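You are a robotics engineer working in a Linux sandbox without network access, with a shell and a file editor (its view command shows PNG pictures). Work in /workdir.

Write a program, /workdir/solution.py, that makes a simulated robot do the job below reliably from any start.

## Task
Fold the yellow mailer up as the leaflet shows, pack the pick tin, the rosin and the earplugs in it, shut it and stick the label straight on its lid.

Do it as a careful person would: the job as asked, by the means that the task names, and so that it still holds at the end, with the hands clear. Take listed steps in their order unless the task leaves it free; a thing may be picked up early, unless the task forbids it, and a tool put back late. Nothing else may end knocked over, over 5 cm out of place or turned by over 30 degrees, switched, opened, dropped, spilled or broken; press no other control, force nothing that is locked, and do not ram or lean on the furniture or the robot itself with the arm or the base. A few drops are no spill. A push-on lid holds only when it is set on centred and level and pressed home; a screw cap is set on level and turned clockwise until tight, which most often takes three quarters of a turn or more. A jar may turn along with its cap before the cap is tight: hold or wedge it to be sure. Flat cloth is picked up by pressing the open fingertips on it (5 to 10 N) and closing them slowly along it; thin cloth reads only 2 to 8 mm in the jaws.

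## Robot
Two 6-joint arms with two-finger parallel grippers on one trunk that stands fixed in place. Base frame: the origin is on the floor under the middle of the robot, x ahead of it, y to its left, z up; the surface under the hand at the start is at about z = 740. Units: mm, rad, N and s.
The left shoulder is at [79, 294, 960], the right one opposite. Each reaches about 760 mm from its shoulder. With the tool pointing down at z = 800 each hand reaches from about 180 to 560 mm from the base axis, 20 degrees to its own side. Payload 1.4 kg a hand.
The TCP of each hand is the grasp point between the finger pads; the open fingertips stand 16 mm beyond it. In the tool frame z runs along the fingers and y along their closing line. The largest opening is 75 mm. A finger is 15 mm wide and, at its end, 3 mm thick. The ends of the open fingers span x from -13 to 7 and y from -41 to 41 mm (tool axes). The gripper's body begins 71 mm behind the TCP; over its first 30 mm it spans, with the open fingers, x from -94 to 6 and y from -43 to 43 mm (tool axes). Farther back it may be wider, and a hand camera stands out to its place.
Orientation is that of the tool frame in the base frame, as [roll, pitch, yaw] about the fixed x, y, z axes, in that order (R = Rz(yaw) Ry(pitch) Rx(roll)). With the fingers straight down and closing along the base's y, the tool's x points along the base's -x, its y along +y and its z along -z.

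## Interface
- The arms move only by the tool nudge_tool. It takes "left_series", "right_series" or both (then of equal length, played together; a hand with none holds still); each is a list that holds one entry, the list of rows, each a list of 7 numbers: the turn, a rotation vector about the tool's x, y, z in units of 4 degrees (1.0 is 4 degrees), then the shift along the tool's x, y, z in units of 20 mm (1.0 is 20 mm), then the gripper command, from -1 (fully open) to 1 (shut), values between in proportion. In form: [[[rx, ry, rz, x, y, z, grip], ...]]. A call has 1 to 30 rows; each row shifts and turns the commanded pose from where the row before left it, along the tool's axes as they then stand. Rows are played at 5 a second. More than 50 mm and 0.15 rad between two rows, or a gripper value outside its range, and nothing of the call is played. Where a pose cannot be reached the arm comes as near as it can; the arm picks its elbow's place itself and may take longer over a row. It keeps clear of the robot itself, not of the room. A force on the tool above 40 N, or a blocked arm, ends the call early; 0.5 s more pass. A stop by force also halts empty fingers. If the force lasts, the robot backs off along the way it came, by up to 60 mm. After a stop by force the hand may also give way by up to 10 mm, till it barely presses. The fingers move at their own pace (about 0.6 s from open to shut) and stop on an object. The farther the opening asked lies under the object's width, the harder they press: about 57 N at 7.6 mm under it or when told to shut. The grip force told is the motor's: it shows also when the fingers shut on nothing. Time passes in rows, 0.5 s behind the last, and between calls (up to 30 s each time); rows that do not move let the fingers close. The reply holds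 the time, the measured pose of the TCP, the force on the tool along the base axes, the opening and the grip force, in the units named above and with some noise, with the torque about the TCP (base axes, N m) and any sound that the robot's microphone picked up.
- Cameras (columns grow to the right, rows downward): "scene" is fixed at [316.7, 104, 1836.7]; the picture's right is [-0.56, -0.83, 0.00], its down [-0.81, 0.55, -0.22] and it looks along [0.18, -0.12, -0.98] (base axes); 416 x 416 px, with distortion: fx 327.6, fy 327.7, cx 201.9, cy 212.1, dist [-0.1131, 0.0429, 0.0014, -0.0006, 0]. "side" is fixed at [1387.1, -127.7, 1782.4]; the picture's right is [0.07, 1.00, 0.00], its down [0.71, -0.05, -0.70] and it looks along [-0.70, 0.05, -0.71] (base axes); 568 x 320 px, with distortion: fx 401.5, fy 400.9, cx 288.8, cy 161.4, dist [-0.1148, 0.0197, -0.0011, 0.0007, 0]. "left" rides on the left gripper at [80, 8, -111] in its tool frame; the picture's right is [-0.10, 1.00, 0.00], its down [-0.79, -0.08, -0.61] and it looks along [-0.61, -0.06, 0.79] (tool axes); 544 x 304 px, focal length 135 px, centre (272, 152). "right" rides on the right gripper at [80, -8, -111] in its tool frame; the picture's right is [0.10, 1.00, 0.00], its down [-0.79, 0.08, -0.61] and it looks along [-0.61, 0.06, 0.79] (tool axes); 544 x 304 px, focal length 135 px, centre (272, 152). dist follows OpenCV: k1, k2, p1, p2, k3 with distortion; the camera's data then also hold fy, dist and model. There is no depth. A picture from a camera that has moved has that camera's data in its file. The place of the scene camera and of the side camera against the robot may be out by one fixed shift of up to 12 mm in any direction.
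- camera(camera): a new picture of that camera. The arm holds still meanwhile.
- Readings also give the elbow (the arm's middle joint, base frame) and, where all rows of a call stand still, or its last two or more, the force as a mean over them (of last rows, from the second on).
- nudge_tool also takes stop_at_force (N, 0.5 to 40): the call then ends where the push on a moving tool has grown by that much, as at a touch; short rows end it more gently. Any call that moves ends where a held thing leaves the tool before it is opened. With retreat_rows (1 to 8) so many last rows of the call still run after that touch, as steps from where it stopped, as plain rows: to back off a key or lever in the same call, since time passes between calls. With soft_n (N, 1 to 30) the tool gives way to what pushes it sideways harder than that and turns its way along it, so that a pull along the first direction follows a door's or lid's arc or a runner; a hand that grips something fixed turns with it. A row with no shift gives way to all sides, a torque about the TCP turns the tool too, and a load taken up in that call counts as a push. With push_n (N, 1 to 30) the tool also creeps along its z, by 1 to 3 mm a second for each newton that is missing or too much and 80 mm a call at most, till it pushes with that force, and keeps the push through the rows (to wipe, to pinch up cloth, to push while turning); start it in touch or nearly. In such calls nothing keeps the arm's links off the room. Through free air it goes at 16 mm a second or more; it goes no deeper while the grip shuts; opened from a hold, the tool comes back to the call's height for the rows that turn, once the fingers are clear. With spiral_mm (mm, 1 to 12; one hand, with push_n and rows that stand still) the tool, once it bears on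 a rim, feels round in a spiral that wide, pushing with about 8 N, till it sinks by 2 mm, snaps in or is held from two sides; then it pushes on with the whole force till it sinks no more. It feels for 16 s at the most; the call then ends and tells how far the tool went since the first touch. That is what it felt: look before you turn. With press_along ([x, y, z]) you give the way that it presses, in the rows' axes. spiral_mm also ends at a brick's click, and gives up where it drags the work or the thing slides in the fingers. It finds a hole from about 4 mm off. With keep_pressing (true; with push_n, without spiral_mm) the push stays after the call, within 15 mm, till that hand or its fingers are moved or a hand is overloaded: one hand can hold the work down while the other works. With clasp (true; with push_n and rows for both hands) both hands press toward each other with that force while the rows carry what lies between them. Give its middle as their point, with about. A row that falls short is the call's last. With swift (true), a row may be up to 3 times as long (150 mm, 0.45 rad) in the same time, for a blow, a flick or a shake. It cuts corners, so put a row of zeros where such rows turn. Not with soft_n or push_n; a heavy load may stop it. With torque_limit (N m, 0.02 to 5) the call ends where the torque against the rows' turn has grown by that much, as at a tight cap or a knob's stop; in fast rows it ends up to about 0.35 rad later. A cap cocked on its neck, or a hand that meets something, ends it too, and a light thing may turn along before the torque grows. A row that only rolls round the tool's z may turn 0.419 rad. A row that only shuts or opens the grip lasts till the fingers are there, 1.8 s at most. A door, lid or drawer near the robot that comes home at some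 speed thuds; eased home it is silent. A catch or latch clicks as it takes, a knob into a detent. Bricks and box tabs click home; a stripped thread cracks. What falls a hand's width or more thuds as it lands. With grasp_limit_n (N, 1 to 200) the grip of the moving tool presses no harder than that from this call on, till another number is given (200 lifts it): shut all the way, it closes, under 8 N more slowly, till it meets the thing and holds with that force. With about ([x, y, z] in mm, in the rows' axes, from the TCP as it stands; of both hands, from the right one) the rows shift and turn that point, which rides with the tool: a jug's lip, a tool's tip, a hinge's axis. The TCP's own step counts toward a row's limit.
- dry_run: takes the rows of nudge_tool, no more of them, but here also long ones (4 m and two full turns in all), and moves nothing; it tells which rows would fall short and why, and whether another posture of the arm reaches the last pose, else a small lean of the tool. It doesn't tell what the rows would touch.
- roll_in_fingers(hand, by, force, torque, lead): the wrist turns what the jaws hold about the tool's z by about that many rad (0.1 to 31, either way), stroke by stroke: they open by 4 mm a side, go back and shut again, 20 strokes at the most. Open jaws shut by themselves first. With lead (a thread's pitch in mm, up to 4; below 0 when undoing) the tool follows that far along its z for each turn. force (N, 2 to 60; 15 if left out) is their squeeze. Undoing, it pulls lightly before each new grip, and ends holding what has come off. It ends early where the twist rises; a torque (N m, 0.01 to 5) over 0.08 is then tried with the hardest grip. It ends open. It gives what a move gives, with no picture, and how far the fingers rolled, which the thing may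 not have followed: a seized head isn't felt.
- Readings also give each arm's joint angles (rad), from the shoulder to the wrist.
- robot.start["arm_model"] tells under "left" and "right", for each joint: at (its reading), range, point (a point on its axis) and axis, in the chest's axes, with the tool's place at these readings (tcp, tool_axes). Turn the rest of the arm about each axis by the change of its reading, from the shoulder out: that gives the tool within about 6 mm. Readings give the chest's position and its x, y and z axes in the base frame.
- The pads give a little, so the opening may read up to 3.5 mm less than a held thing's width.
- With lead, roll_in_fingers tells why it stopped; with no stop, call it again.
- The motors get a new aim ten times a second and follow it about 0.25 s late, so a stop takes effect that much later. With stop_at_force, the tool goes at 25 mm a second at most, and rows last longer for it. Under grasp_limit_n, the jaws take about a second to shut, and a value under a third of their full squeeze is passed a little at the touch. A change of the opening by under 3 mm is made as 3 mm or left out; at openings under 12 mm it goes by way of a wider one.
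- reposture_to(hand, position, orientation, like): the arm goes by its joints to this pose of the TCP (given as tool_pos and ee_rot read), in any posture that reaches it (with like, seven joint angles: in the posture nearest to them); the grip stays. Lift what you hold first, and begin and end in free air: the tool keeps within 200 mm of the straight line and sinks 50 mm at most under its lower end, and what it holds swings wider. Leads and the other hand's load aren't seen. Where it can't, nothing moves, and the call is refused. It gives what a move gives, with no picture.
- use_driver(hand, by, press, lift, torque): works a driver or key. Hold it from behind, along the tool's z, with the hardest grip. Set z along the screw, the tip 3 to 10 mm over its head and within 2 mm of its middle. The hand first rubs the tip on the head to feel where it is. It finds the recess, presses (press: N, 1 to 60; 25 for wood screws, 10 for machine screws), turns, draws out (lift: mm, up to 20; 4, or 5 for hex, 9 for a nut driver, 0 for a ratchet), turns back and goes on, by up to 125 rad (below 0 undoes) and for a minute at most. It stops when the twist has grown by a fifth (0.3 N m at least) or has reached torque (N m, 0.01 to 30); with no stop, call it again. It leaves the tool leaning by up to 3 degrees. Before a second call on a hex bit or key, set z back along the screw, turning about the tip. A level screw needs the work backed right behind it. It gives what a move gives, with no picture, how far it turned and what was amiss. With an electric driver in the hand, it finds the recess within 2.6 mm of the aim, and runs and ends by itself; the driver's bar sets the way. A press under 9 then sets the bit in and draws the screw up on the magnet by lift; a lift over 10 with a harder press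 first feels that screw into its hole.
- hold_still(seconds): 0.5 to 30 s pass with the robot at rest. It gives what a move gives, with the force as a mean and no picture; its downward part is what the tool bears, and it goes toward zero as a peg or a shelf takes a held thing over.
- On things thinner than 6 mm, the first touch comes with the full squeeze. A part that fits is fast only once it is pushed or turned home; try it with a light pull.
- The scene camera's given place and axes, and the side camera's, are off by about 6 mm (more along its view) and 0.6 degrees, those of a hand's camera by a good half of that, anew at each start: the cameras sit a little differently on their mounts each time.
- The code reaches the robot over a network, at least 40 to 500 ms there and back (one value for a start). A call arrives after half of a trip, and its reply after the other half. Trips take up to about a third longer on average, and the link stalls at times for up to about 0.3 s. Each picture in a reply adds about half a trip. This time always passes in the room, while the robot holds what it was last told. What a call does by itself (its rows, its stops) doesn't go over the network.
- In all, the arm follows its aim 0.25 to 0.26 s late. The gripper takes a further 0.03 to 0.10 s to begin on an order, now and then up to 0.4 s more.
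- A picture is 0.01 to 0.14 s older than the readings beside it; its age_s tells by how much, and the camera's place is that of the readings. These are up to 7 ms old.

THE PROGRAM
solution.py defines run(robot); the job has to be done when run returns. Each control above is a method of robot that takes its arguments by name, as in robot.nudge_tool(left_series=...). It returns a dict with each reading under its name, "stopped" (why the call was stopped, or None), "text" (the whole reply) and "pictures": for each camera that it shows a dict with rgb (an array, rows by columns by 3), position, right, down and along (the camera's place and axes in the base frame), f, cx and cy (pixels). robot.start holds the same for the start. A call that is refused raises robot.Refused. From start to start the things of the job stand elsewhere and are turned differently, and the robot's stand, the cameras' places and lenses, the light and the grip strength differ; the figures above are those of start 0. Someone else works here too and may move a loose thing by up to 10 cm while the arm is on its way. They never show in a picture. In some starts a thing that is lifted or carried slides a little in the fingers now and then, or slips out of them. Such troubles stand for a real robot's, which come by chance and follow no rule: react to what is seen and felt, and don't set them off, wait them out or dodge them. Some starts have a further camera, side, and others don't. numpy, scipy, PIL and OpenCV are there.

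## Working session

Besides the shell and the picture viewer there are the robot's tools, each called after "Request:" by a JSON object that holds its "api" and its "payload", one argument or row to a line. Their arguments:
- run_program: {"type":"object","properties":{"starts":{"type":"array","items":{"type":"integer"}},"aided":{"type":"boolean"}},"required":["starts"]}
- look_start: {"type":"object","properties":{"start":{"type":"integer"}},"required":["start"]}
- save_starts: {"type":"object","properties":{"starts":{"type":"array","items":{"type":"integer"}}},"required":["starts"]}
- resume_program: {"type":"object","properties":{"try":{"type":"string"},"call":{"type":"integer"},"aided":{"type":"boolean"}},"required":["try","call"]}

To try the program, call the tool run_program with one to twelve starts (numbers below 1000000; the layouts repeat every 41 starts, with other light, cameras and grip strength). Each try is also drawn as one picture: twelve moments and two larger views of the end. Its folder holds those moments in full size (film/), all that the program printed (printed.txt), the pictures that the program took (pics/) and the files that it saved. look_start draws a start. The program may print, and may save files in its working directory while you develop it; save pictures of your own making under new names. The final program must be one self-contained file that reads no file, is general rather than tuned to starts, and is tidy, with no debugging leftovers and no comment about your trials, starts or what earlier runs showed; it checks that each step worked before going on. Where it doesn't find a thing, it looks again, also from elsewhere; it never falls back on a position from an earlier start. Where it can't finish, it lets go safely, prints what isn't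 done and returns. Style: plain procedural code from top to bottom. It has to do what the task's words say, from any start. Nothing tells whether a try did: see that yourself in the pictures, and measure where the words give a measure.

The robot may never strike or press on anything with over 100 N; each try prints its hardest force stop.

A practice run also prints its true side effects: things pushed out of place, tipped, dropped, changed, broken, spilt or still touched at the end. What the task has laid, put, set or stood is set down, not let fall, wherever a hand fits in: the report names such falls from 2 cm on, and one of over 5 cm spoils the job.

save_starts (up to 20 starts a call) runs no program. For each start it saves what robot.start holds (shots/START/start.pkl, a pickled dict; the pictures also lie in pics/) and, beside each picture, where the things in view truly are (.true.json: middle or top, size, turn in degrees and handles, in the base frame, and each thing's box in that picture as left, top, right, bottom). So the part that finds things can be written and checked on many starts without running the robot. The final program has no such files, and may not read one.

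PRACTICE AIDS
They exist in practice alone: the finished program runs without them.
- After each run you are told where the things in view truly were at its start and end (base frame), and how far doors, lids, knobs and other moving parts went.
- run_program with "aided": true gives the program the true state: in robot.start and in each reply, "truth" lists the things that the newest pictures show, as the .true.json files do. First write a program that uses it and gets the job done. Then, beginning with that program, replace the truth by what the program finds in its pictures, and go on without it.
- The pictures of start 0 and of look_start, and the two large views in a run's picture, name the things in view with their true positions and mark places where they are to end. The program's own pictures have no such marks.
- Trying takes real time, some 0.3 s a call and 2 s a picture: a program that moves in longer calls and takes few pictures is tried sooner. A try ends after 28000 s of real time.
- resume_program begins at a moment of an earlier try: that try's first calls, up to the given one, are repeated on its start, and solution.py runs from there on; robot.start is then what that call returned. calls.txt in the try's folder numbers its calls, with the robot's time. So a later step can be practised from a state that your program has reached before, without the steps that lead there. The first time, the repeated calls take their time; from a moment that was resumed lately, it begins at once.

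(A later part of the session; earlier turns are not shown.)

```bash
cd /workdir && cat src/20_vision.py
```

```text
# ---------------------------------------------------------------- the mailer
# Its frame: origin on the table under the middle of the bottom, x toward the lid, y to the left.

CARD = 3.0
DEPTH, WIDTH, HEIGHT = 59.0, 103.4, 74.0    # from the middle to the bottom's creases; height of a wall
LID = 115.6                                 # from the lid's crease to that of the tuck flap

Panel = namedtuple('Panel', 'parent crease outward outline')


def cut_blank():
    """The panels of the flat blank, each after the one that it hangs on."""
    def mirrored(half):
        return half + [(x, -y) for x, y in reversed(half)]

    panels = {
        'bottom': Panel(None, None, None, mirrored([(-DEPTH, WIDTH), (DEPTH, WIDTH)])),
        'front': Panel('bottom', (-DEPTH, 0), (-1, 0), mirrored([(-132.5, 11), (-132.5, 100), (-DEPTH, 100)])),
        'back': Panel('bottom', (DEPTH, 0), (1, 0), mirrored([(DEPTH, 100), (132.7, 100)])),
        'lid': Panel('back', (132.7, 0), (1, 0), mirrored([(132.7, 92), (248.3, 92)])),
        'tuck': Panel('lid', (248.3, 0), (1, 0), mirrored([(248.3, 87), (296, 87), (310, 81), (315, 68)]))}
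    ear = [(62, 100), (62, 151), (66, 155), (115, 155), (128.5, 131), (131, 100)]
    wing = [(137, 92), (139.5, 108), (149, 125), (165, 142), (184, 156), (219, 156), (241, 92)]
    for hand, side in SIDE.items():
        for name, parent, outline in (
                ('front ear', 'front', [(-x, y) for x, y in ear]), ('back ear', 'back', ear), ('wing', 'lid', wing),
                ('outer', 'bottom', [(-60, WIDTH), (-60, 177.4), (60, 177.4), (60, WIDTH)]),
                ('rim', hand + ' outer', [(-58, 177.4), (-58, 184.1), (58, 184.1), (58, 177.4)]),
                ('inner', hand + ' rim', [(-56, 184.1), (-53.5, 257), (53.5, 257), (56, 184.1)])):
            outline = [(x, side * y) for x, y in outline]
            panels[f'{hand} {name}'] = Panel(parent, (0, outline[0][1]), (0, side), outline)
    return panels


PANELS = cut_blank()
CREASES = list(PANELS)[1:]


def flat_mailer(x, y, yaw):
    return {'x': x, 'y': y, 'yaw': yaw, **dict.fromkeys(CREASES, 0.0)}


def unfold(mailer):
    """For each panel, the turn and shift that take its place in the blank to its place in the room."""
    frames = {'bottom': (rot_z(mailer['yaw']), vec(mailer['x'], mailer['y'], TABLE + CARD / 2))}
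    for name in CREASES:
        panel = PANELS[name]
        rot, shift = frames[panel.parent]
        bend = turn((panel.outward[1], -panel.outward[0], 0), np.radians(mailer[name]))
        pivot = vec(*panel.crease, 0)
        frames[name] = rot @ bend, shift + rot @ (pivot - bend @ pivot)
    return frames


def on_panel(name, x, y, z=0, mailer=None):
    """The place in the room of a point of the blank; z is its height over the card's middle."""
    rot, shift = unfold(mailer or S.mailer)[name]
    return shift + rot @ (x, y, z)


def edge_samples():
    """Points along the panels' edges: panel number, place in the blank, direction out of the panel."""
    numbers, points, normals = [], [], []
    for number, panel in enumerate(PANELS.values()):
        corners = np.array(panel.outline, float)
        for start, end in zip(corners, np.roll(corners, -1, axis=0)):
            length = np.linalg.norm(end - start)
            normal = vec(end[1] - start[1], start[0] - end[0]) / length
            normal *= np.sign(normal @ (start - corners.mean(axis=0)))
            count = int(length / 6) if length > 12 and abs(start[0] + 132.5) + abs(length - 22) > 1 else 0
            for share in (np.arange(count) + 0.5) / max(count, 1):
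                numbers.append(number)
                points.append([*(start + share * (end - start)), 0])
                normals.append([*normal, 0])
    return np.array(numbers), np.array(points), np.array(normals)


EDGE_PANEL, EDGE_POINT, EDGE_NORMAL = edge_samples()


def placed(mailer, numbers, points):
    rots, shifts = map(np.array, zip(*unfold(mailer).values()))
    return np.einsum('nij,nj->ni', rots[numbers], points) + shifts[numbers]


def card_hits(mailer, origin, targets):
    """For rays from origin through the targets, the share of the way at which each panel is met."""
    hits = np.full((len(PANELS), len(targets)), np.inf)
    for number, (name, (rot, shift)) in enumerate(unfold(mailer).items()):
        start, way = (origin - shift) @ rot, (targets - origin) @ rot
        share = -start[2] / np.where(np.abs(way[:, 2]) < 1e-9, 1e-9, way[:, 2])
        corners = np.array(PANELS[name].outline, float)
        sides = np.roll(corners, -1, axis=0) - corners
        offsets = (start[:2] + share[:, None] * way[:, :2])[:, None] - corners
        cross = sides[:, 0] * offsets[..., 1] - sides[:, 1] * offsets[..., 0]
        inside = ((cross >= 0).all(axis=1) | (cross <= 0).all(axis=1)) & (share > 0)
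        hits[number, inside] = share[inside]
    return hits


# ---------------------------------------------------------------- pictures

def develop(camera, picture):
    """A picture with its camera's data, maps of brightness and yellow, and votes for card (1) or against (-1)."""
    view = SimpleNamespace(camera=camera, rgb=picture['rgb'].astype(np.float32), lens=picture.get('dist'),
                           focus=vec(picture['f'], picture.get('fy', picture['f'])),
                           centre=vec(picture['cx'], picture['cy']))
    axes = np.array([picture['right'], picture['down'], picture['along']]).T
    view.place, view.axes = np.array(picture['position']), Rotation.from_matrix(axes).as_matrix()
    if camera in HANDS:
        tcp, rot = read_pose(camera)
        view.joints, view.seat = read_joints(camera), (rot.T @ (view.place - tcp), rot.T @ view.axes)
        view.place, view.axes = camera_pose(view, S.arm[camera].offset, S.arm[camera].mount)
    red, green, blue = np.moveaxis(view.rgb, 2, 0)
    view.bright, view.chroma = (red + green) / 2, (red + green) / 2 - blue
    view.yellow = (view.chroma > 0.5 * view.bright + 5) & (green > 0.55 * red) & (green < 1.1 * red)
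    view.free = ~behind_arms(view) | view.yellow
    view.votes = np.where(view.yellow, 1, -1.0 * view.free * np.clip(view.bright / 60, 0.3, 1))
    return view


def behind_arms(view):
    """The pixels in which an arm may be."""
    mask = np.zeros(view.bright.shape, np.uint8)
    for hand in HANDS:
        centres, radii = balls_at(hand, read_joints(hand) + S.arm[hand].offset)
        for centre, radius in zip(centres[0], radii + 3):
            sight = centre - view.place
            if sight @ view.axes[:, 2] > radius + 10:
                across = radius * unit(np.cross(sight, view.axes[:, 1] + 0.01))
                ring = [centre + turn(unit(sight), angle) @ across for angle in np.arange(0, 6.2, 0.7)]
                cv2.fillConvexPoly(mask, project(view, np.array(ring)).astype(np.int32), 1)
    return mask > 0


def camera_pose(view, offset, mount):
    tcp, rot, _ = forward(view.camera, view.joints + offset)
    return tcp + rot @ (view.seat[0] + mount[:3]), rot @ from_vector(mount[3:]) @ view.seat[1]


def snap(camera):
    return develop(camera, S.robot.camera(camera=camera)['pictures'][camera])


def project(view, points, pose=None):
    place, axes = pose or (view.place, view.axes)
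    local = (points - place) @ axes
    flat = local[..., :2] / np.maximum(local[..., 2:], 1e-3)
    if view.lens is not None:
        square = np.minimum((flat ** 2).sum(axis=-1, keepdims=True), 1.5)
        flat = flat * (1 + view.lens[0] * square + view.lens[1] * square ** 2)
    return (flat * view.focus + view.centre).clip(-5000, 5000)


def sample(image, pixels):
    return map_coordinates(image, [pixels[..., 1], pixels[..., 0]], output=np.float32, order=1, cval=np.nan)


def peak(strength, steps, reach):
    """For each line of samples, where its strongest edge lies, and how strong it is."""
    best = (strength / (1 + (steps / reach) ** 2)).argmax(axis=1)
    weight = strength ** 2 * (np.abs(np.arange(len(steps)) - best[:, None]) <= 2)
    return (weight * steps).sum(axis=1) / (weight.sum(axis=1) + 1e-9), strength[np.arange(len(best)), best]


def least_squares(residual, start, spread, scale, rounds=4):
    """Robust fit of parameters that are known to lie near zero by about spread; also gives their doubt."""
    values = start
    for _ in range(rounds):
        miss = residual(values)
        slope = np.array([residual(values + step) - miss for step in np.diag(spread * 1e-3)]).T * 1e3
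        weight = 1 / (1 + (miss / scale) ** 2) / scale ** 2
        normal = slope.T @ (slope * weight[:, None]) + np.eye(len(values))
        values = values - spread * np.linalg.solve(normal, slope.T @ (weight * miss) + values / spread)
    return values, spread * np.sqrt(np.diag(np.linalg.inv(normal)))


def outline_in(view, mailer, pose=None):
    """The mailer's visible edge points: their numbers, places in the blank, pixels, outward directions
    in the picture, and whether more card lies behind them."""
    place, axes = pose or (view.place, view.axes)
    middle = placed(mailer, EDGE_PANEL, EDGE_POINT)
    out, up = (placed(mailer, EDGE_PANEL, EDGE_POINT + way) - middle for way in (EDGE_NORMAL, UP))
    along = np.cross(out, up)
    across = unit(np.cross(along, middle - place))
    across *= np.sign((across * out).sum(axis=1))[:, None]
    lift = np.sign(((place - middle) * up).sum(axis=1))[:, None] * CARD / 2
    points = middle + up * lift
    pixels = project(view, points, pose)
    tangent = unit(project(view, points + along, pose) - pixels)
    normal = project(view, points + across, pose) - pixels
    normal = unit(normal - tangent * (normal * tangent).sum(axis=1)[:, None])
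    distance = np.linalg.norm(points - place, axis=1)
    hidden = (card_hits(mailer, place, points) < 1 - 6 / distance).any(axis=0)
    beyond = card_hits(mailer, place, points + across * (2 + distance[:, None] / 100))
    rots, shifts = (np.array(part)[beyond.argmin(axis=0)] for part in zip(*unfold(mailer).values()))
    backed = np.isfinite(beyond.min(axis=0))
    joined = backed & (np.abs(((points - shifts) * rots[:, :, 2]).sum(axis=1)) < 10)
    keep = ~hidden & ~joined & ((points - place) @ axes[:, 2] > 20) & (sample(view.free, pixels) > 0.5)
    return EDGE_PANEL[keep], (EDGE_POINT + UP * lift)[keep], pixels[keep], normal[keep], backed[keep]


def match_outline(view, mailer, reach, pose=None):
    """Find the mailer's edges within reach pixels of where they are expected: the silhouette by the end of
    the yellow and, from near by, edges in front of more card by the change of shade."""
    numbers, points, pixels, normals, backed = outline_in(view, mailer, pose)
    steps = np.arange(-reach - 2, reach + 3.1, 0.5)
    lines = pixels[:, None] + normals[:, None] * steps[:, None]
    chroma, bright = sample(view.chroma, lines), sample(view.bright, lines)
    yellow = sample(view.yellow, lines) > 0.5
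    border = yellow[:, :-10] & ~yellow[:, 10:] & (sample(view.free, lines) > 0.5)[:, 7:-3]
    fall = np.nan_to_num(chroma[:, 3:-7] - chroma[:, 5:-5]).clip(0)
    shade = np.nan_to_num(np.abs(bright[:, 3:-7] - bright[:, 5:-5])) * (reach < 5)
    shift, strength = peak(np.where(backed[:, None], shade * (yellow[:, :-10] & yellow[:, 10:]), fall * border),
                           steps[4:-6], reach)
    good = strength > 8
    return numbers[good], points[good], (pixels + normals * shift[:, None])[good], normals[good]


def fit_camera(view, mailer):
    """Where the camera must be for its picture to show this mailer; None if it does not."""
    def moved(change):
        return view.place + change[:3], from_vector(change[3:]) @ view.axes

    def residual(change):
        return ((project(view, points, moved(change)) - pixels) * normals).sum(axis=1)

    change = np.zeros(6)
    for reach in (20, 12, 7, 4, 2.5):
        numbers, points, pixels, normals = match_outline(view, mailer, reach, moved(change))
        if len(points) < 50:
            return None
        points = placed(mailer, numbers, points)
        change, _ = least_squares(residual, change, vec(30, 30, 30, 0.1, 0.1, 0.1), reach / 4)
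    return moved(change) if np.median(np.abs(residual(change))) < 0.6 else None


def top_view(view, image, height, step):
    """An image laid out on the plane at this height: rows along x from 0, columns along y from -700."""
    x, y = np.meshgrid(np.arange(0, 900, step), np.arange(-700, 700, step), indexing='ij')
    return sample(image, project(view, np.dstack([x, y, np.full(x.shape, height)])))


def best_place(votes, step, outlines, yaws, border):
    """Where in a top view a shape has most votes for it and most against in the border around it.
    outlines gives its polygons for a yaw. Gives the score, up to 1, and x, y and yaw."""
    best = (-1, 0, 0, 0)
    for yaw in yaws:
        polygons = outlines(yaw)
        half = int((max(np.abs(polygon).max() for polygon in polygons) + border) / step) + 2
        shape = np.zeros((2 * half + 1, 2 * half + 1), np.float32)
        for polygon in polygons:
            cv2.fillPoly(shape, [np.round(polygon[:, 1::-1] / step + half).astype(np.int32)], 1)
        pattern = 2 * shape - cv2.dilate(shape, np.ones((2 * border // step + 1,) * 2))
        padded = cv2.copyMakeBorder(votes.astype(np.float32), half, half, half, half, cv2.BORDER_CONSTANT)
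        _, score, _, (column, row) = cv2.minMaxLoc(cv2.matchTemplate(padded, pattern, cv2.TM_CCORR))
        best = max(best, (score / np.abs(pattern).sum(), row * step, column * step - 700, yaw))
    return best


def find_blank(views):
    """The rough place of the flat blank, and how well it fits there."""
    def outlines(yaw):
        return [np.array(panel.outline) @ rot_z(yaw)[:2, :2].T for panel in PANELS.values()]

    votes = sum(np.nan_to_num(top_view(view, view.votes, TABLE, 5)) for view in views)
    score, *place = best_place(np.sign(votes), 5, outlines, range(-180, 180, 3), 25)
    return score, flat_mailer(*place)


def fit_arms(views, mailer):
    """Find the joints' zero errors and the cameras' seats from views of the flat blank.
    Gives the blank's place and the share of the views that agree."""
    def residual(values):
        shift, misses = vec(*values[24:26], 0), []
        for view, (place, axes) in seen:
            own = values[:12] if view.camera == 'left' else values[12:24]
            model, facing = camera_pose(view, own[:6], own[6:])
            place, axes = middle + shift + rot_z(values[26]) @ (place - middle), rot_z(values[26]) @ axes
            misses += [place - model + 170 * (axes - facing)[:, 2], 250 * to_vector(axes @ facing.T)]
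        return np.concatenate(misses)

    middle = vec(mailer['x'], mailer['y'], 0)
    seen = [(view, pose) for view in views if (pose := fit_camera(view, mailer))]
    if min(sum(view.camera == hand for view, _ in seen) for hand in HANDS) < 4:
        return mailer, 0
    own = [0.02, 0.015, 0.015, 0.03, 0.03, 0.03, 2, 2, 2, 0.007, 0.007, 0.007]
    values, spread = np.zeros(27), vec(*own, *own, 30, 30, 5)
    for scale in (20, 5, 1.5):
        values, _ = least_squares(residual, values, spread, scale, rounds=2)
    for hand, own in zip(HANDS, (values[:12], values[12:24])):
        S.arm[hand].goal = S.arm[hand].goal + own[:6] - S.arm[hand].offset
        S.arm[hand].offset, S.arm[hand].mount = own[:6], own[6:]
    agree = np.mean(np.abs(residual(values)).reshape(-1, 6).max(axis=1) < 6)
    return flat_mailer(*(vec(mailer['x'], mailer['y'], mailer['yaw']) + values[24:])), agree


def search_place(views, mailer):
    """The mailer moved to where its silhouette has most yellow inside and least outside."""
    start = best = vec(mailer['x'], mailer['y'], mailer['yaw'])
    for step, count in ((20, 6), (6, 3)):
        mailer = {**mailer, **dict(zip(('x', 'y', 'yaw'), best))}
        shifts, turns = np.arange(-count, count + 1) * step, np.arange(-count, count + 1) * step / 4
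        places = best + np.array(list(itertools.product(shifts, shifts, turns)))
        scores = -np.linalg.norm((places - start) * (1, 1, 3), axis=1) / 3000
        for view in views:
            numbers, points, _, normals, backed = (part[::3] for part in outline_in(view, mailer))
            local = placed({**mailer, 'x': 0, 'y': 0, 'yaw': 0}, numbers, points)
            points = np.tile([local @ rot_z(best[2] + angle).T for angle in turns], (len(shifts) ** 2, 1, 1))
            pixels = project(view, points + (places * (1, 1, 0))[:, None])
            votes = np.pad(cv2.GaussianBlur(view.votes, (0, 0), step / 5), 1)
            for side in (-1, 1):
                at = (pixels + side * step / 3 * normals + 1.5).astype(int).clip(0, np.array(votes.shape[::-1]) - 1)
                scores += votes[at[..., 1], at[..., 0]] @ np.where(backed, 0.5, -side) / 400
        best = places[scores.argmax()]
    return {**mailer, **dict(zip(('x', 'y', 'yaw'), best))}


def misfits(view, states):
    """For each state of the mailer, how many pixels do not fit it: yellow ones beside the card, others
    on it, and ones of another shade than the rest of their panel. Only where the states differ is looked."""
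    points = np.array([placed(state, EDGE_PANEL, EDGE_POINT) for state in states])
    moving = np.ptp(points, axis=0).max(axis=1) > 1
    region = np.zeros(view.bright.shape, np.uint8)
    cv2.fillConvexPoly(region, cv2.convexHull(project(view, points[:, moving]).reshape(-1, 2).astype(np.int32)), 1)
    rows, columns = np.nonzero(cv2.dilate(region, np.ones((9, 9))) & view.free & (view.bright > 30))
    stride = len(rows) // 1200 + 1
    rows, columns = rows[::stride], columns[::stride]
    rays = np.column_stack([(np.column_stack([columns, rows]) - view.centre) / view.focus, np.ones(len(rows))])
    yellow, shade, counts = view.yellow[rows, columns], np.log(view.bright[rows, columns]), []
    for state in states:
        hits = card_hits(state, view.place, view.place + rays @ view.axes.T)
        panels = np.where(np.isfinite(hits.min(axis=0)), hits.argmin(axis=0), -1)
        counts.append(np.sum((panels >= 0) != yellow, dtype=float))
        for panel in np.unique(panels[yellow & (panels >= 0)]):
            own = shade[yellow & (panels == panel)]
            counts[-1] += (np.abs(own - np.median(own)) / 0.3).clip(0, 1).sum()
    return stride * np.array(counts)


def bent(mailer, name, angle):
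    """The mailer with a crease at this angle. An inner wall shares a sharp bend with its rim."""
    if name.endswith('inner'):
        rim = 0.69 * max(0, angle - 50)
        return {**mailer, name: angle - rim, name.replace('inner', 'rim'): rim}
    return {**mailer, name: angle}


def search_creases(views, mailer, names):
    """The mailer with these creases at the angles that fit the views best."""
    for name in names:
        states = [bent(mailer, name, angle) for angle in range(0, 181 if name.endswith('inner') else 111, 6)]
        if name.endswith('outer'):
            states = [bent(state, name.replace('outer', 'inner'), angle)
                      for state in states[:17:2] for angle in range(0, 181, 20)]
        costs = sum(misfits(view, [mailer] + states) for view in views)
        mailer = states[costs[1:].argmin()] if costs[1:].min() < costs[0] - 20 else mailer
    return mailer


def refine(views, mailer, creases):
    """Fit the mailer's place and these creases to the edges in the views; each camera may be a little askew."""
    def changed(values):
        return {**mailer, **{name: mailer[name] + value for name, value in zip(names, values)}}

    def poses(values):
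        askew = values[len(names):].reshape(-1, 3)
        return [(view.place, from_vector(vector) @ view.axes) for view, vector in zip(views, askew)]

    def residual(values):
        return np.concatenate([
            ((project(view, placed(changed(values), numbers, points), pose) - pixels) * normals).sum(axis=1)
            for view, pose, (numbers, points, pixels, normals) in zip(views, poses(values), matches)])

    names = ['x', 'y', 'yaw', *creases]
    spread = vec(8, 8, 3, *[4] * len(creases), *[0.001] * 3 * len(views))
    values = np.zeros(len(spread))
    for reach in (8, 4, 2.5):
        matches = [match_outline(view, changed(values), reach, pose) for view, pose in zip(views, poses(values))]
        values, _ = least_squares(residual, values, spread, max(1, reach / 3), rounds=2)
    return changed(values)


def agreement(views, mailer):
    """The share of the mailer's silhouette that is seen where it should be."""
    seen = expected = 0
    for view in views:
        _, _, pixels, normals, backed = outline_in(view, mailer)
        inside, outside = (sample(view.votes, pixels + side * 3 * normals) for side in (-1, 1))
        seen, expected = seen + np.sum(~backed & (inside > 0) & (outside <= 0)), expected + np.sum(~backed)
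    return seen / (expected + 20)


def track(views, mailer, changed):
    """The mailer as the views show it. changed names the creases that may be far from what is expected."""
    mailer = refine(views, search_place(views, mailer), ())
    for _ in range(3):
        before, mailer = mailer, search_creases(views, mailer, changed)
        if mailer is before:
            break
        mailer = refine(views, search_place(views, mailer), ())
    loose = [name for name in (*changed, 'front', 'back') if mailer[name] > 10] + ['lid'] * int(mailer['back'] > 30)
    return refine(views, mailer, list(dict.fromkeys(loose)))
```

```bash
cd /workdir && cat src/25_paths.py src/30_survey.py src/35_things.py src/38_observe.py
```

```text
# ---------------------------------------------------------------- ways through free air

FINGER = [(0, 2, 10, 6), (-8, 3, -2, 9), (-2, 5, -18, 9), (-20, 4, -14, 9), (-34, 6, -28, 10), (-6, 9, -38, 13),
          (-50, 9, -42, 12), (-28, 12, -52, 15), (-2, 13, -58, 14), (-68, 12, -56, 14), (-88, 13, -62, 13)]
RAIL = [(x, y, -82, 16) for x in (-82, -56, -32, -6) for y in (-37, -12, 12, 37)]
MOTORS = [(-44, 0, -112, 34), (-44, 0, -140, 34), (-44, 0, -168, 34)]
CAMERA = [(82, 0, -112, 22), (52, 0, -120, 12), (28, 0, -122, 12), (2, 0, -122, 14)]


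def arm_balls(hand):
    """Balls that fill an arm's shape: for each joint, the centres and radii of those that it carries."""
    arm = S.arm[hand]
    shoulder, elbow, wrist, hinge = arm.points[1:5]
    knee = wrist + 0.97 * turn(arm.axes[3], 0.24) @ (elbow - wrist)
    fingers = [(x, side * (y + arm.opening / 2), z, radius) for x, y, z, radius in FINGER for side in (1, -1)]
    balls = np.array(fingers + RAIL + MOTORS + CAMERA + arm.load, float)
    return {1: (np.linspace(shoulder, elbow, 7), np.full(7, 44)), 2: (np.linspace(knee, wrist, 8), np.full(8, 38)),
            3: (np.array([hinge + 30 * arm.axes[4], (wrist + hinge) / 2]), np.full(2, 38)),
            5: (arm.tcp + balls[:, :3] @ arm.rot.T, balls[:, 3])}


def balls_at(hand, postures):
    """The balls' centres for each of these postures, and their radii."""
    arm, balls = S.arm[hand], arm_balls(hand)
    rot, shift, centres = np.eye(3)[None], np.zeros((1, 3)), []
    for joint, angles in enumerate((np.atleast_2d(postures) - arm.at).T):
        pivot = rot @ arm.points[joint] + shift
        rot = rot @ Rotation.from_rotvec(np.outer(angles, arm.axes[joint])).as_matrix()
        shift = pivot - rot @ arm.points[joint]
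        if joint in balls:
            centres.append(balls[joint][0] @ rot.transpose(0, 2, 1) + shift[:, None])
    return np.concatenate(centres, axis=1), np.concatenate([radii for _, radii in balls.values()])


def card_distance(points, mailer, skip=()):
    """How far the points are from the mailer; 80 stands for more."""
    distance = np.full(points.shape[:-1], 80.0)
    for name, (rot, shift) in unfold(mailer).items():
        local, corners = (points - shift) @ rot, np.array(PANELS[name].outline, float)
        near = np.linalg.norm(local - local.clip((*corners.min(axis=0), 0), (*corners.max(axis=0), 0)), axis=-1) < 80
        if name not in skip and near.any():
            sides, offsets = np.roll(corners, -1, axis=0) - corners, local[near][:, None, :2] - corners
            cross = sides[:, 0] * offsets[..., 1] - sides[:, 1] * offsets[..., 0]
            shares = ((offsets * sides).sum(axis=-1) / (sides ** 2).sum(axis=-1)).clip(0, 1)
            beside = np.linalg.norm(offsets - shares[..., None] * sides, axis=-1).min(axis=1)
            beside[(cross >= 0).all(axis=1) | (cross <= 0).all(axis=1)] = 0
            distance[near] = np.minimum(distance[near], np.hypot(beside, local[near][:, 2]) - CARD / 2)
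    return distance


def box_distance(points, box):
    local = (points - box.middle) @ rot_z(box.yaw)
    return np.linalg.norm((np.abs(local) - np.array(box.size) / 2).clip(0), axis=-1)


def room(hand, postures, skip=()):
    """For each posture, how far the arm keeps from all around it that is not named in skip."""
    centres, radii = balls_at(hand, postures)
    others, sizes = balls_at(OTHER[hand], S.arm[OTHER[hand]].goal)
    gaps = [(cdist(centres.reshape(-1, 3), others[0]) - sizes).min(axis=1).reshape(centres.shape[:2]),
            card_distance(centres, S.mailer, skip), centres[..., 2] - TABLE + 100 * ('table' in skip)]
    gaps += [box_distance(centres, box) for name, box in S.things.items() if name not in skip]
    return (np.min(gaps, axis=0) - radii).min(axis=1)


def stations(start, end, step):
    return np.linspace(start, end, int(np.linalg.norm((end - start) * vec(1.3, 1, 1, 1, 1, 1)) / step) + 2)


def route(hand, end):
    """The postures of a short way to the end that keeps clear of everything."""
    arm, chance = S.arm[hand], np.random.default_rng(1)
    ends = np.array([arm.goal, end])
    tight, places = room(hand, ends), balls_at(hand, ends)[0]

    def is_clear(postures, margin):
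        away = np.linalg.norm(balls_at(hand, postures)[0][:, None] - places, axis=-1).mean(axis=-1)
        return room(hand, postures) > np.minimum(margin, (tight - 2 + away * margin / 150).min(axis=1))

    if is_clear(stations(*ends, 0.04), 25).all():
        return [end]
    nodes = [*ends, joints_for(hand, home(hand))]
    for posture in ends:
        tcp, rot, _ = forward(hand, posture)
        for back, up, out in itertools.product((0, 50, 110), (0, 50, 120), (0, 100)):
            point = tcp + rot @ TIP - back * rot[:, 2] + (0, SIDE[hand] * out, up)
            nodes.append(joints_for(hand, Way(point, rot), posture))
    nodes = np.array([node for node in nodes if node is not None])
    for margin in (25, 18, 12, 6):
        blend = chance.random((50, 1))
        more = blend * chance.choice(nodes, 50) + (1 - blend) * chance.choice(nodes, 50) + chance.normal(0, 0.2, (50, 6))
        usable = np.vstack([nodes[2:], more.clip(*joint_range(hand))])
        usable = np.vstack([ends, usable[is_clear(usable, margin)]])
        lengths, tried = cdist(usable, usable) + 0.3, set()
        for _ in range(400):
            before, path = dijkstra(lengths, indices=1, return_predecessors=True)[1], [0]
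            while before[path[-1]] >= 0:
                path.append(before[path[-1]])
            if path[-1] != 1:
                break
            legs = [leg for leg in zip(path, path[1:]) if leg not in tried]
            if not legs:
                return usable[path[1:]]
            leg = min(legs, key=min)
            tried.add(leg)
            if not is_clear(stations(*usable[list(leg)], 0.04), margin).all():
                lengths[leg] = lengths[leg[::-1]] = 0
    raise Mishap(f'the {hand} hand finds no free way')


def travel(hand, way, jaws=None, rest=0):
    """Go round all that is in the way; the jaws take their opening on the way."""
    arm, end = S.arm[hand], joints_for(hand, way)
    if end is None:
        raise Mishap(f'the {hand} hand cannot reach {np.round(way.point)}')
    if jaws is not None:
        arm.opening = jaws
    aims = []
    for posture in route(hand, end):
        aims += aims[-1:] + [aim_for(hand, q, np.zeros(3), TIP) for q in stations(arm.goal, posture, 0.12)[1:]]
    play({hand: aims}, rest)


# ---------------------------------------------------------------- getting one's bearings

def hand_tool(hand, yaw=0, tilt=0, roll=0, spin=0):
    """The orientation for the left hand, or its mirror image for the right."""
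    side = SIDE[hand]
    return tool(side * yaw, tilt, side * roll, side * spin)


def home(hand):
    return Way(vec(260, SIDE[hand] * 330, 960), hand_tool(hand, 0, 10))


def looking_at(target, rot, distance):
    return Way(np.array(target, float), rot, tip=EYE + distance * GAZE)


def look(hand, way, jaws=None):
    (travel if hasattr(S, 'mailer') else swing)(hand, way, jaws=jaws, rest=1)
    return snap(hand)


def survey():
    """Find the blank and learn from it how far each arm is from where it reads."""
    for attempt in range(4):
        play({hand: plan_swing(hand, [home(hand)]) for hand in HANDS})
        views = [snap('scene')] * (attempt > 0)
        for hand in HANDS:
            views.append(look(hand, Way(vec(330, SIDE[hand] * (170 - 30 * attempt), 960), hand_tool(hand, -25))))
            swing(hand, home(hand))
        score, mailer = find_blank(views)
        if score < 0.45:
            continue
        target, views = on_panel('bottom', 30, 0, mailer=mailer), []
        for hand in HANDS:
            for *angles, aside in ((-30, 0, 0, 0, 0), (-20, 10, 0, 70, 0), (-20, 15, -30, 90, 60), (0, 10, -45, 0, -40),
                                   (-40, 30, 0, -30, 0), (-30, 10, 0, -80, 0), (-30, -15, 0, 0, 100)):
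                rot = hand_tool(hand, *angles)
                distance = (TABLE + 95 - target[2] + (rot @ (EYE - TIP))[2]) / -(rot @ GAZE)[2]
                for nearer in (0, 50, 100, 150):
                    way = looking_at(target + (0, SIDE[hand] * (aside + nearer), 0), rot, min(distance, 330))
                    way = way._replace(point=way.point + UP * max(0, distance - 330) * -(rot @ GAZE)[2])
                    if joints_for(hand, way, slack=1) is not None:
                        views.append(look(hand, way))
                        break
            swing(hand, home(hand))
        mailer, agree = fit_arms(views, mailer)
        if agree > 0.85:
            S.mailer = mailer
            return
    raise GiveUp('the flat mailer was not found')


# ---------------------------------------------------------------- the things to pack and the label

ITEMS = {'rosin': (72, 44, 16), 'earplugs': (74, 46, 17), 'pick tin': (95, 57, 16)}
LABEL, FEEDER = (90, 64, 0), (124, 124, 76)
LABEL_HEIGHT = 75


def table_colour(view):
    x, y = np.meshgrid(np.arange(300, 600, 15), np.arange(-450, 450, 15))
    pixels = project(view, np.dstack([x, y, np.full(x.shape, TABLE)]))
    colours = np.dstack([sample(plane, pixels) for plane in np.moveaxis(view.rgb, 2, 0)]).reshape(-1, 3)
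    grey = colours[colours.min(axis=1) > np.maximum(40, 0.65 * colours.max(axis=1))]
    return np.median(grey, axis=0) if len(grey) > 20 else vec(120, 115, 110)


def tint(view, name):
    """How much each pixel speaks for a thing's colour (1) or against it (-1). The label is bright on a dark feeder."""
    red, green, blue = np.moveaxis(view.rgb / table_colour(view), 2, 0)
    if name == 'label':
        return ((np.minimum(green, blue) - 0.8) / 0.3).clip(-1, 2.5)
    own, rest = {'pick tin': (red, green + np.abs(green - blue)), 'earplugs': (green, np.maximum(red, blue)),
                 'rosin': (blue, np.maximum(red, green))}[name]
    return ((own - rest) / (own + 0.2) / 0.1 - 1).clip(-1, 1)


def corners_of(box):
    """The corners of a box's top."""
    signs = np.array([(1, 1, 1), (-1, 1, 1), (-1, -1, 1), (1, -1, 1)])
    return box.middle + signs * box.size / 2 @ rot_z(box.yaw).T


def fit_box(view, colour, box):
    """Fit a box's silhouette to the edges of its colour. Gives the fit and, for each of its four sides,
    the share of it that agrees."""
    def moved(change):
        return Box(box.middle + (*change[:2], 0), box.yaw + change[2], box.size)

    def edge_pixels(change, onward=0.0):
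        corners, shares = corners_of(moved(change)), np.linspace(0.22, 0.78, 10)[:, None, None] + onward
        sides = np.roll(corners, -1, axis=0) - corners
        shown = (np.cross(sides, UP) * (view.place - corners)).sum(axis=1) > 0
        return project(view, (corners + shares * sides - np.outer(shown, UP) * box.size[2]).reshape(-1, 3))

    def residual(change):
        return (((edge_pixels(change) - pixels) * normals).sum(axis=1) + change[3]) * (strength > 0.4)

    change = np.zeros(4)
    for reach in (6, 4, 2.5, 2):
        pixels, steps = edge_pixels(change), np.arange(-reach - 1.5, reach + 1.6, 0.5)
        normals = unit(edge_pixels(change, 0.01) - pixels)[:, ::-1] * (1, -1)
        normals *= np.sign(((pixels - pixels.mean(axis=0)) * normals).sum(axis=1))[:, None]
        amount = sample(colour, pixels[:, None] + normals[:, None] * (steps[:, None] + change[3]))
        shift, strength = peak(np.nan_to_num(amount[:, :-4] - amount[:, 4:]).clip(0), steps[2:-2], reach)
        pixels = pixels + normals * (shift[:, None] + change[3])
        change, _ = least_squares(residual, change, vec(10, 10, 10, 0.5), reach / 3, rounds=2)
    return moved(change), ((strength > 0.4) & (np.abs(residual(change)) < 1.2)).reshape(-1, 4).mean(axis=0)


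def find_thing(view, name, near, within):
    """Seek a thing within so far of a place on what it lies on. Gives its box, or None, and whether that is exact."""
    def outlines(yaw):
        return [corners_of(Box(np.zeros(3), yaw, size))]

    size, colour = LABEL if name == 'label' else ITEMS[name], tint(view, name)
    height = near[2] + size[2]
    counts = top_view(view, colour * ((view.bright > 45) | (colour > 0) | (name == 'label')), height, 3)
    votes = cv2.morphologyEx(np.nan_to_num(counts).clip(-1, 1), cv2.MORPH_CLOSE, np.ones((6, 6)))
    rows, columns = np.indices(votes.shape)
    votes[np.hypot(3 * rows - near[0], 3 * columns - 700 - near[1]) > within + 60] = 0
    score, x, y, yaw = best_place(votes, 3, outlines, range(-90, 90, 6), 12)
    box, agree = fit_box(view, colour, Box(vec(x, y, height - size[2] / 2), yaw, size))
    return box._replace(yaw=wrap(box.yaw, 180)) if score > 0.5 else None, score > 0.58 and np.sort(agree)[1] > 0.65


# ---------------------------------------------------------------- looking at the work

def lookout(hand):
    return Way(vec(max(S.mailer['x'], 330) - 40, S.mailer['y'] + SIDE[hand] * 215, TABLE + 160), hand_tool(hand, -10, 5))


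def observe(*changed):
    """Look at the mailer with the free hands; changed names the creases that may be far from what is expected."""
    for hand in HANDS:
        if not S.arm[hand].holding:
            travel(hand, lookout(hand), OPEN, rest=1)
    views = [snap(camera) for camera in (*HANDS, 'scene')]
    S.mailer = track(views[:2], S.mailer, changed)
    return views


def seek(name, places, floor=TABLE):
    """Find a thing, looking down from one of these places after the other and then from right above it."""
    def look_down(x, y, within):
        above = np.clip(x, 230, 520)
        rot = hand_tool(hand, 0, np.clip((above - 400) / 6, -15, 20))
        view = look(hand, Way(vec(above, y, floor), rot, tip=TIP + (15, 0, 110)), OPEN)
        return find_thing(view, name, vec(x, y, floor), within)

    hand = 'right' if name == 'label' else 'left'
    for place in places:
        with contextlib.suppress(Mishap):
            box, exact = look_down(*place, 220)
            if box and (not exact or np.hypot(*(box.middle[:2] - place)) > 50):
                box, exact = look_down(*box.middle[:2], 60)
            if exact:
                return box
    raise GiveUp(f'the {name} was not found')


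def seek_item(name):
    known = [S.things.pop(name).middle[:2]] if name in S.things else []
    S.things[name] = seek(name, known + [(380, 290), (260, 320), (520, 300), (400, 430), (400, 170), (560, 160)])
    return S.things[name]


def seek_label():
    known = [S.label.middle[:2]] if hasattr(S, 'label') else []
    S.label = seek('label', known + [(380, -420), (380, -300), (330, -520), (480, -450)], TABLE + LABEL_HEIGHT)
    middle = S.label.middle + rot_z(S.label.yaw) @ (38, 0, -LABEL_HEIGHT / 2)
    S.things.update(feeder=Box(middle, S.label.yaw, FEEDER), label=S.label)
```

```bash
cd /workdir && cat src/40_fold.py
```

```text
# ---------------------------------------------------------------- holding and sliding

def spot(x, y, z=0):
    """The place in the room of a point in the mailer's frame."""
    return vec(S.mailer['x'], S.mailer['y'], TABLE) + along(x, y, z)


def along(x, y, z=0):
    """A direction of the mailer's frame in the room."""
    return rot_z(S.mailer['yaw']) @ (x, y, z)


def facing(hand, *angles):
    """A hand's orientation in the mailer's frame."""
    return rot_z(S.mailer['yaw']) @ hand_tool(hand, *angles)


def lowest_corner(rot, y=0):
    """The corner of the fingertips that touches first from above."""
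    return TIP + (-5 * np.clip(rot[2, 0] / 0.1, -1, 1), y, 0)


def backed_off(way, by):
    return Way(way.point - by * way.rot[:, 2], way.rot, tip=way.tip)


def raised(way, by, down=0):
    return way._replace(point=way.point + by * UP, force=way.force - down * UP)


def together(ways, step=30, rest=0):
    play({hand: plan(hand, ways[hand], step) for hand in ways}, rest)


def press(ways, force, jaws):
    """Come down with these hands and keep pressing."""
    for hand, way in ways.items():
        travel(hand, raised(way, 35), jaws)
        S.arm[hand].holding = way
    together({hand: [raised(way, 10)] for hand, way in ways.items()}, step=20)
    together({hand: [raised(way, 0, min(3, force)), raised(way, 0, force)] for hand, way in ways.items()}, step=4, rest=1)


def hold(hand, point, rot, force, jaws=SHUT):
    press({hand: Way(point, rot, tip=lowest_corner(rot))}, force, jaws)


def lean(hand, force):
    """Change the force of a hand that holds the mailer down."""
    move(hand, S.arm[hand].holding._replace(force=force), step=4, rest=1)


def let_go(*hands):
    ways = {hand: S.arm[hand].holding for hand in hands}
    ways = {hand: way._replace(point=where(hand, way.tip).point * (1, 1, 0) + way.point * UP)
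            for hand, way in ways.items()}
    together({hand: [way] for hand, way in ways.items()}, rest=1)
    together({hand: [raised(way, 10), raised(way, 35)] for hand, way in ways.items()})
    for hand in hands:
        S.arm[hand].holding = None


def withdraw():
    """Open both hands a little and draw them back from whatever they were doing."""
    for hand in HANDS:
        with contextlib.suppress(Mishap):
            take_over(hand)
            S.arm[hand].holding, S.arm[hand].load = None, []
            set_jaws(hand, min(OPEN, opening(hand) + 14), grasp_limit_n=200)
            if room(hand, S.arm[hand].goal)[0] < 15:
                move(hand, raised(backed_off(where(hand), 45), 10), step=10)


def achieve(what, is_done, step, *creases, tries=4):
    """Take a step, look at these creases, and take it again until it is seen to have worked."""
    for _ in range(tries):
        if is_done():
            return
        try:
            step()
        except Mishap as trouble:
            print(f'{what}: {trouble}')
            withdraw()
        observe(*creases)
    if not is_done():
        raise GiveUp(what)


def pose():
    return vec(*(S.mailer[name] for name in ('x', 'y', 'yaw')))


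def slide(points, *poses):
    """Slide the mailer through these poses under the fingertips of both hands."""
    def fingertip(hand):
        return Way(spot(*points[hand]), rot_z(S.mailer['yaw'] - middle) @ hand_tool(hand, 0, 0, -10))

    middle = (S.mailer['yaw'] + poses[-1][2]) / 2
    press({hand: fingertip(hand) for hand in HANDS}, 7, SHUT)
    ways = {hand: [] for hand in HANDS}
    for start, end in zip([pose(), *poses], poses):
        for between in np.linspace(start, end, 2 + int(np.linalg.norm((end - start) * (1, 1, 4)) / 8))[1:]:
            S.mailer.update(zip(('x', 'y', 'yaw'), between))
            for hand in HANDS:
                before, way = S.arm[hand].holding, fingertip(hand)
                S.arm[hand].holding = way
                ways[hand].append(way._replace(force=2.5 * unit(way.point - before.point) - 7 * UP))
    together(ways, rest=1)
    for _ in range(4):
        miss = {hand: (spot(*points[hand]) - where(hand).point) * (1, 1, 0) for hand in HANDS}
        if max(map(np.linalg.norm, miss.values())) < 3:
            break
        ways = {hand: [ways[hand][-1]._replace(point=ways[hand][-1].point + miss[hand])] for hand in HANDS}
        together(ways, step=6, rest=1)
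    let_go(*HANDS)


def palm_on_wall(hand, down=0, height=80, cock=0):
    """The gripper's body on top of a side wall that stands between its fingers."""
    return Way(spot(-44, SIDE[hand] * (100 + 0.3 * cock), height - 62), facing(hand, 0, 40, cock), -down * UP,
               vec(6, 0, -71) - 62 * facing(hand, 0, 40)[2])


def drag(hand, target):
    """Move the open box by a finished side wall."""
    travel(hand, palm_on_wall(hand, height=170), 40)
    move(hand, palm_on_wall(hand, height=90), step=12, rest=1)
    set_jaws(hand, SHUT)
    S.mailer.update(zip(('x', 'y', 'yaw'), target))
    move(hand, palm_on_wall(hand, height=91), step=8, rest=1)
    settle(hand, 3)
    set_jaws(hand, 40)
    move(hand, palm_on_wall(hand, height=170), step=15)


def put_at(x, y, yaw, within=(14, 4.5)):
    """Bring the mailer to this place, in the way that suits how far it is folded."""
    target = vec(x, y, yaw)
    for _ in range(3):
        if np.hypot(*(pose() - target)[:2]) < within[0] and abs(S.mailer['yaw'] - yaw) < within[1]:
            return
        if S.mailer['lid'] > 80:
            slide({hand: (0, SIDE[hand] * 75, HEIGHT) for hand in HANDS}, target)
        elif S.latched:
            drag(S.latched[0], target)
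        elif max(S.mailer[hand + ' outer'] for hand in HANDS) > 15:
            return
        elif S.mailer['back'] > 15:
            slide({hand: (0, SIDE[hand] * (225 if S.mailer[hand + ' inner'] < 8 else 140), CARD) for hand in HANDS}, target)
        else:
            across = rot_z(-(S.mailer['yaw'] + yaw) / 2)
            slide({hand: across @ (0, SIDE[hand] * 115, CARD) for hand in HANDS}, pose() * (1, 0, 1) + (0, y, 0), target)
        observe()


# ---------------------------------------------------------------- front and back wall

def on_arc(name, x, y, angle):
    """With a crease at this angle: a point of its panel, the way out from the crease and the way it folds."""
    rot, shift = unfold({**S.mailer, name: angle})[name]
    return shift + rot @ (x, y, 0), rot @ (*PANELS[name].outward, 0), rot[:, 2]


def pry(hand, name, x, y, to, tilt=0):
    """Raise a flat panel by its edge. The pad of the outer finger first lifts it a little by friction,
    then takes it again further up the pad and bends it over."""
    def at_edge(angle, push, bend=0.0, tilt=0, depth=0, gap=0):
        rot = facing(hand, 0, tilt, -10)
        point, outward, normal = on_arc(name, x, y, angle)
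        tip = lowest_corner(rot, SIDE[hand] * 25) + depth * rot[2]
        return Way(point - CARD / 2 * normal + gap * outward, rot, bend * normal - push * outward, tip)

    floor = 0
    if S.mailer[name] < 12:
        travel(hand, raised(at_edge(0, 0, gap=8), 40), 50)
        move(hand, raised(at_edge(0, 0, gap=6), 9), step=20, rest=1)
        settle(hand)
        move(hand, raised(at_edge(0, 0, gap=5), 1, down=1), step=2, rest=1)
        floor = where(hand, at_edge(0, 0).tip).point[2] - TABLE
        lean(OTHER[hand], along(0, SIDE[hand] * 4.5, -21))
        for _ in range(5):
            move(hand, raised(at_edge(0, 3), floor, down=1), step=2, rest=1)
            if felt(hand)[2] < 6:
                break
            floor += 0.7
        move(hand, raised(at_edge(0, 9), floor, down=3), step=3, rest=1)
        move(hand, *[at_edge(angle, 9, 1.4) for angle in range(4, 45, 4)], step=10, rest=3)
        move(hand, at_edge(36, 6, 0.7), at_edge(28, 3), at_edge(24, 0, gap=12), step=8)
    else:
        travel(hand, raised(at_edge(0, 0, gap=20, tilt=tilt), 70), 50)
        lean(OTHER[hand], along(0, SIDE[hand] * 4.5, -21))
    move(hand, at_edge(10, 0, gap=14, tilt=tilt), raised(at_edge(0, 0, gap=10, tilt=tilt), floor + 3), step=8, rest=1)
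    move(hand, raised(at_edge(0, 6, tilt=tilt), floor + 3), step=4, rest=1)
    move(hand, *[at_edge(angle, np.interp(angle, (45, 80), (6, 1)), 1.4, tilt, np.interp(angle, (45, 80), (7, 14)))
                 for angle in range(12, to + 1, 4)], step=10, rest=6)
    lean(OTHER[hand], -18 * UP)
    move(hand, *[at_edge(angle, 0, 0, tilt, 14) for angle in range(to - 10, 49, -10)], at_edge(50, 0, tilt=tilt, gap=25),
         step=15)
    S.mailer[name] = 45


# Which hand raises a wall by its ear, where and how askew it pinches, and the ear's angle on the way.
STROKE = (0, 30, 60, 90, 120, 146)
RAISING = {'back': ('left', (108, 124, 0), 23, (42, 38, 27, 8, -10, -15)),
           'front': ('right', (-113, -128, 0), 31, (40, 37, 30, 6, -17, -24))}


def ear_grip(wall, angle, down=0, bend=None):
    """The grip on a wall's ear when the wall stands at this angle."""
    hand, point, askew, bends = RAISING[wall]
    ear = f'{hand} {wall} ear'
    rot, shift = unfold({**S.mailer, wall: angle, ear: np.interp(angle, STROKE, bends) if bend is None else bend})[ear]
    return Way(shift + rot @ point, rot @ rot_z(-askew) @ hand_tool(hand, roll=-90), -down * UP)


def pinch(hand, grip, jaws, approach=50):
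    """Go along the fingers to this grip and shut them on the card."""
    travel(hand, backed_off(grip, approach), jaws)
    move(hand, backed_off(grip, approach - 12), step=6, rest=1)
    settle(hand)
    move(hand, grip, step=7, rest=1)
    set_jaws(hand, SHUT, rest=5)
    if opening(hand) < 1.2:
        raise Mishap('the fingers missed the card')


def raise_wall(wall):
    """Pry up an ear of the wall, pinch it and bend the wall far over by it, so that it stays upright."""
    hand, point, _, _ = RAISING[wall]
    ear, other = f'{hand} {wall} ear', OTHER[hand]
    if wall == 'back':
        put_at(S.work[0], S.work[1], 12 + 0.1 * (S.work[0] - 345) + 0.07 * S.work[1])
    else:
        put_at(400 - 0.22 * S.work[1], S.work[1], 17 + 0.1 * S.work[1])
    if S.mailer[wall] < 20 and S.mailer[ear] < 28:
        hold(other, spot(15 * np.sign(point[0]), SIDE[other] * 5, CARD), facing(other, -70, 35), 18, OPEN)
        pry(hand, ear, 95 * np.sign(point[0]), SIDE[hand] * 155, 88)
        let_go(other)
        observe(ear)
        if S.mailer[ear] < 28:
            raise Mishap('the ear stayed flat')
    start = max(S.mailer[wall], 0)
    pinch(hand, ear_grip(wall, start, bend=S.mailer[ear]), 26)
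    move(hand, *[ear_grip(wall, angle, 3) for angle in np.linspace(start, STROKE[-1], 38)], step=10, rest=1)
    if opening(hand) < 1.2:
        raise Mishap('the ear slipped out')
    wait(12)
    move(hand, *[ear_grip(wall, angle, 3) for angle in range(STROKE[-1], 89, -4)], step=10, rest=1)
    set_jaws(hand, 20)
    S.mailer.update({wall: 84, ear: 5})
    move(hand, backed_off(ear_grip(wall, 90), 45), step=15)


# ---------------------------------------------------------------- ears

# For the ears of each wall: where the fingertips push, and the hand's angles at 0 and at 145 degrees.
TUCKING = {'back': (82, (-15, 5, -60), (15, 20, -60)), 'front': (-77, (-80, 45, 30), (-84, 50, 0))}


def bend_over(hand, name, behind, top):
    """Push a flap far over with the shut fingers and keep it there until its crease has given."""
    start = S.mailer[name]
    travel(hand, backed_off(behind(start - 22), 45), SHUT)
    move(hand, behind(start - 22), step=12, rest=1)
    move(hand, *[behind(angle, 1.5) for angle in np.linspace(start, top, int((top - start) / 8) + 2)], step=10, rest=2)
    wait(10)
    move(hand, *map(behind, range(top - 10, 64, -12)), backed_off(behind(66), 50), step=15)
    S.mailer[name] = 88


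def hold_bottom(hand, force=18):
    hold(hand, spot(-5, SIDE[hand] * (22 if S.latched else 38), CARD), facing(hand, -90, 30), force)


def fold_ear(hand, wall):
    def behind(angle, force=0):
        x, first, last = TUCKING[wall]
        point, _, normal = on_arc(ear, x, SIDE[hand] * 140, angle)
        rot = facing(hand, *(vec(*first) + (vec(*last) - first) * np.clip(angle / 145, 0, 1)))
        return Way(point - 6 * normal, rot, force * normal)

    ear = f'{hand} {wall} ear'
    put_at(398, S.work[1], 0.03 * S.work[1], within=(18, 5))
    hold_bottom(OTHER[hand])
    bend_over(hand, ear, behind, 148)
    let_go(OTHER[hand])


def straighten(wall):
    """Push a leaning wall upright again."""
    def behind(angle, force=0):
        x, y, angles = {'back': (95, 88, (-6, 4, -64)), 'front': (-117, 70, (-80, 35, 32))}[wall]
        point, _, normal = on_arc(wall, x, y, angle)
        return Way(point - 6 * normal, facing('left', *angles), force * normal)

    start = S.mailer[wall]
    hold_bottom('right')
    travel('left', backed_off(behind(start - 18), 35), SHUT)
    move('left', behind(start - 18), *[behind(angle, 1.3) for angle in np.linspace(start, 93, 5)], step=10, rest=2)
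    move('left', behind(66), backed_off(behind(66), 35), step=12)
    S.mailer[wall] = 84
    let_go('right')


# ---------------------------------------------------------------- side walls

def inner_grip(hand, outer, inner, force=0):
    """The grip on an inner wall when it and the outer wall stand at these angles."""
    rot, shift = unfold({**S.mailer, hand + ' outer': outer, hand + ' rim': 0, hand + ' inner': inner})[hand + ' inner']
    return Way(shift + rot @ (-30, SIDE[hand] * 230, 0), rot @ hand_tool(hand, 0, 15, -90),
               force * on_arc(hand + ' outer', 0, 0, outer)[2])


def astride(hand, outer, depth=28, lean=58, jaws=54, push=2.5):
    """Jaws round the fold of a side wall, the outer fingertip on the outer wall at depth under the fold."""
    point, _, normal = on_arc(hand + ' outer', 15, SIDE[hand] * (184 - depth), outer)
    return Way(point - CARD / 2 * normal, facing(hand, 0, 40, -lean), push * normal,
               TIP + (0, SIDE[hand] * jaws / 2, 0), jaws)


def inner_angle(hand):
    return S.mailer[hand + ' rim'] + S.mailer[hand + ' inner']


def lift_side(hand):
    """Pinch the inner wall and stand the outer wall up by it."""
    outer, inner = max(S.mailer[hand + ' outer'], 0), inner_angle(hand)
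    pinch(hand, inner_grip(hand, outer, inner), 40)
    move(hand, *[inner_grip(hand, angle, inner - 0.4 * angle, min(1.5, angle / 10)) for angle in np.linspace(outer, 90, 19)],
         step=10, rest=2)
    wait(8)
    move(hand, *[inner_grip(hand, angle, inner - 0.3 * angle) for angle in range(85, 54, -5)], step=10)
    set_jaws(hand, 30)
    S.mailer[hand + ' outer'] = 48
    move(hand, backed_off(inner_grip(hand, 55, inner - 16), 45), step=15)


def roll_side(hand):
    """Push the outer wall upright and close the jaws round the fold, so that the inner wall rolls in."""
    outer = S.mailer[hand + ' outer']
    travel(hand, backed_off(astride(hand, outer), 80), 54)
    move(hand, astride(hand, outer, push=0), step=10, rest=2)
    move(hand, *[astride(hand, angle) for angle in np.linspace(outer, 90, 8)], step=10, rest=2)
    keys = (28, 58, 54), (34, 40, 50), (42, 15, 46), (52, 0, 34), (58, 0, 27)
    move(hand, *[astride(hand, 90, *between) for start, end in zip(keys, keys[1:])
                 for between in np.linspace(start, end, 5)[1:]], step=10, rest=2)
    S.mailer.update({f'{hand} {name}': 90 for name in ('outer', 'rim', 'inner')})


def latch(hand):
    """Press the inner wall's tabs into their slots. A tight grip would keep the wall from sinking, so the
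    loose jaws are cocked a little more before each press, until the tabs are over the slots and click."""
    clicks = S.clicks
    for cock in (0, 4, 6, 8, 10, 12, 14) * 2:
        with contextlib.suppress(Mishap):
            if cock == 0:
                move(hand, palm_on_wall(hand, height=84), palm_on_wall(hand, 8), jaws=24, step=5, rest=2)
                set_jaws(hand, SHUT)
                set_jaws(hand, 14)
            else:
                move(hand, palm_on_wall(hand, 3, cock=cock), step=4, rest=2)
                move(hand, palm_on_wall(hand, 25, cock=cock), step=4, rest=2)
        if S.clicks > clicks:
            S.latched.append(hand)
            with contextlib.suppress(Mishap):
                move(hand, palm_on_wall(hand, 8), palm_on_wall(hand, 24), jaws=20, step=4, rest=2)
            break
    move(hand, palm_on_wall(hand, height=82), step=6, rest=1)
    set_jaws(hand, 26 if hand in S.latched else 60, rest=2)
    move(hand, palm_on_wall(hand, height=175), step=15)


def fold_side(hand):
    """Take a side wall one stage on: pry up its inner wall, stand it up, or roll it in."""
    put_at(400, S.work[1], 0.03 * S.work[1], within=(25, 7))
    hold_bottom(OTHER[hand])
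    if S.mailer[hand + ' outer'] > 28:
        roll_side(hand)
        latch(hand)
    elif inner_angle(hand) > 32:
        lift_side(hand)
    else:
        pry(hand, hand + ' inner', -10, SIDE[hand] * 257, 112, tilt=28)
    let_go(OTHER[hand])
```

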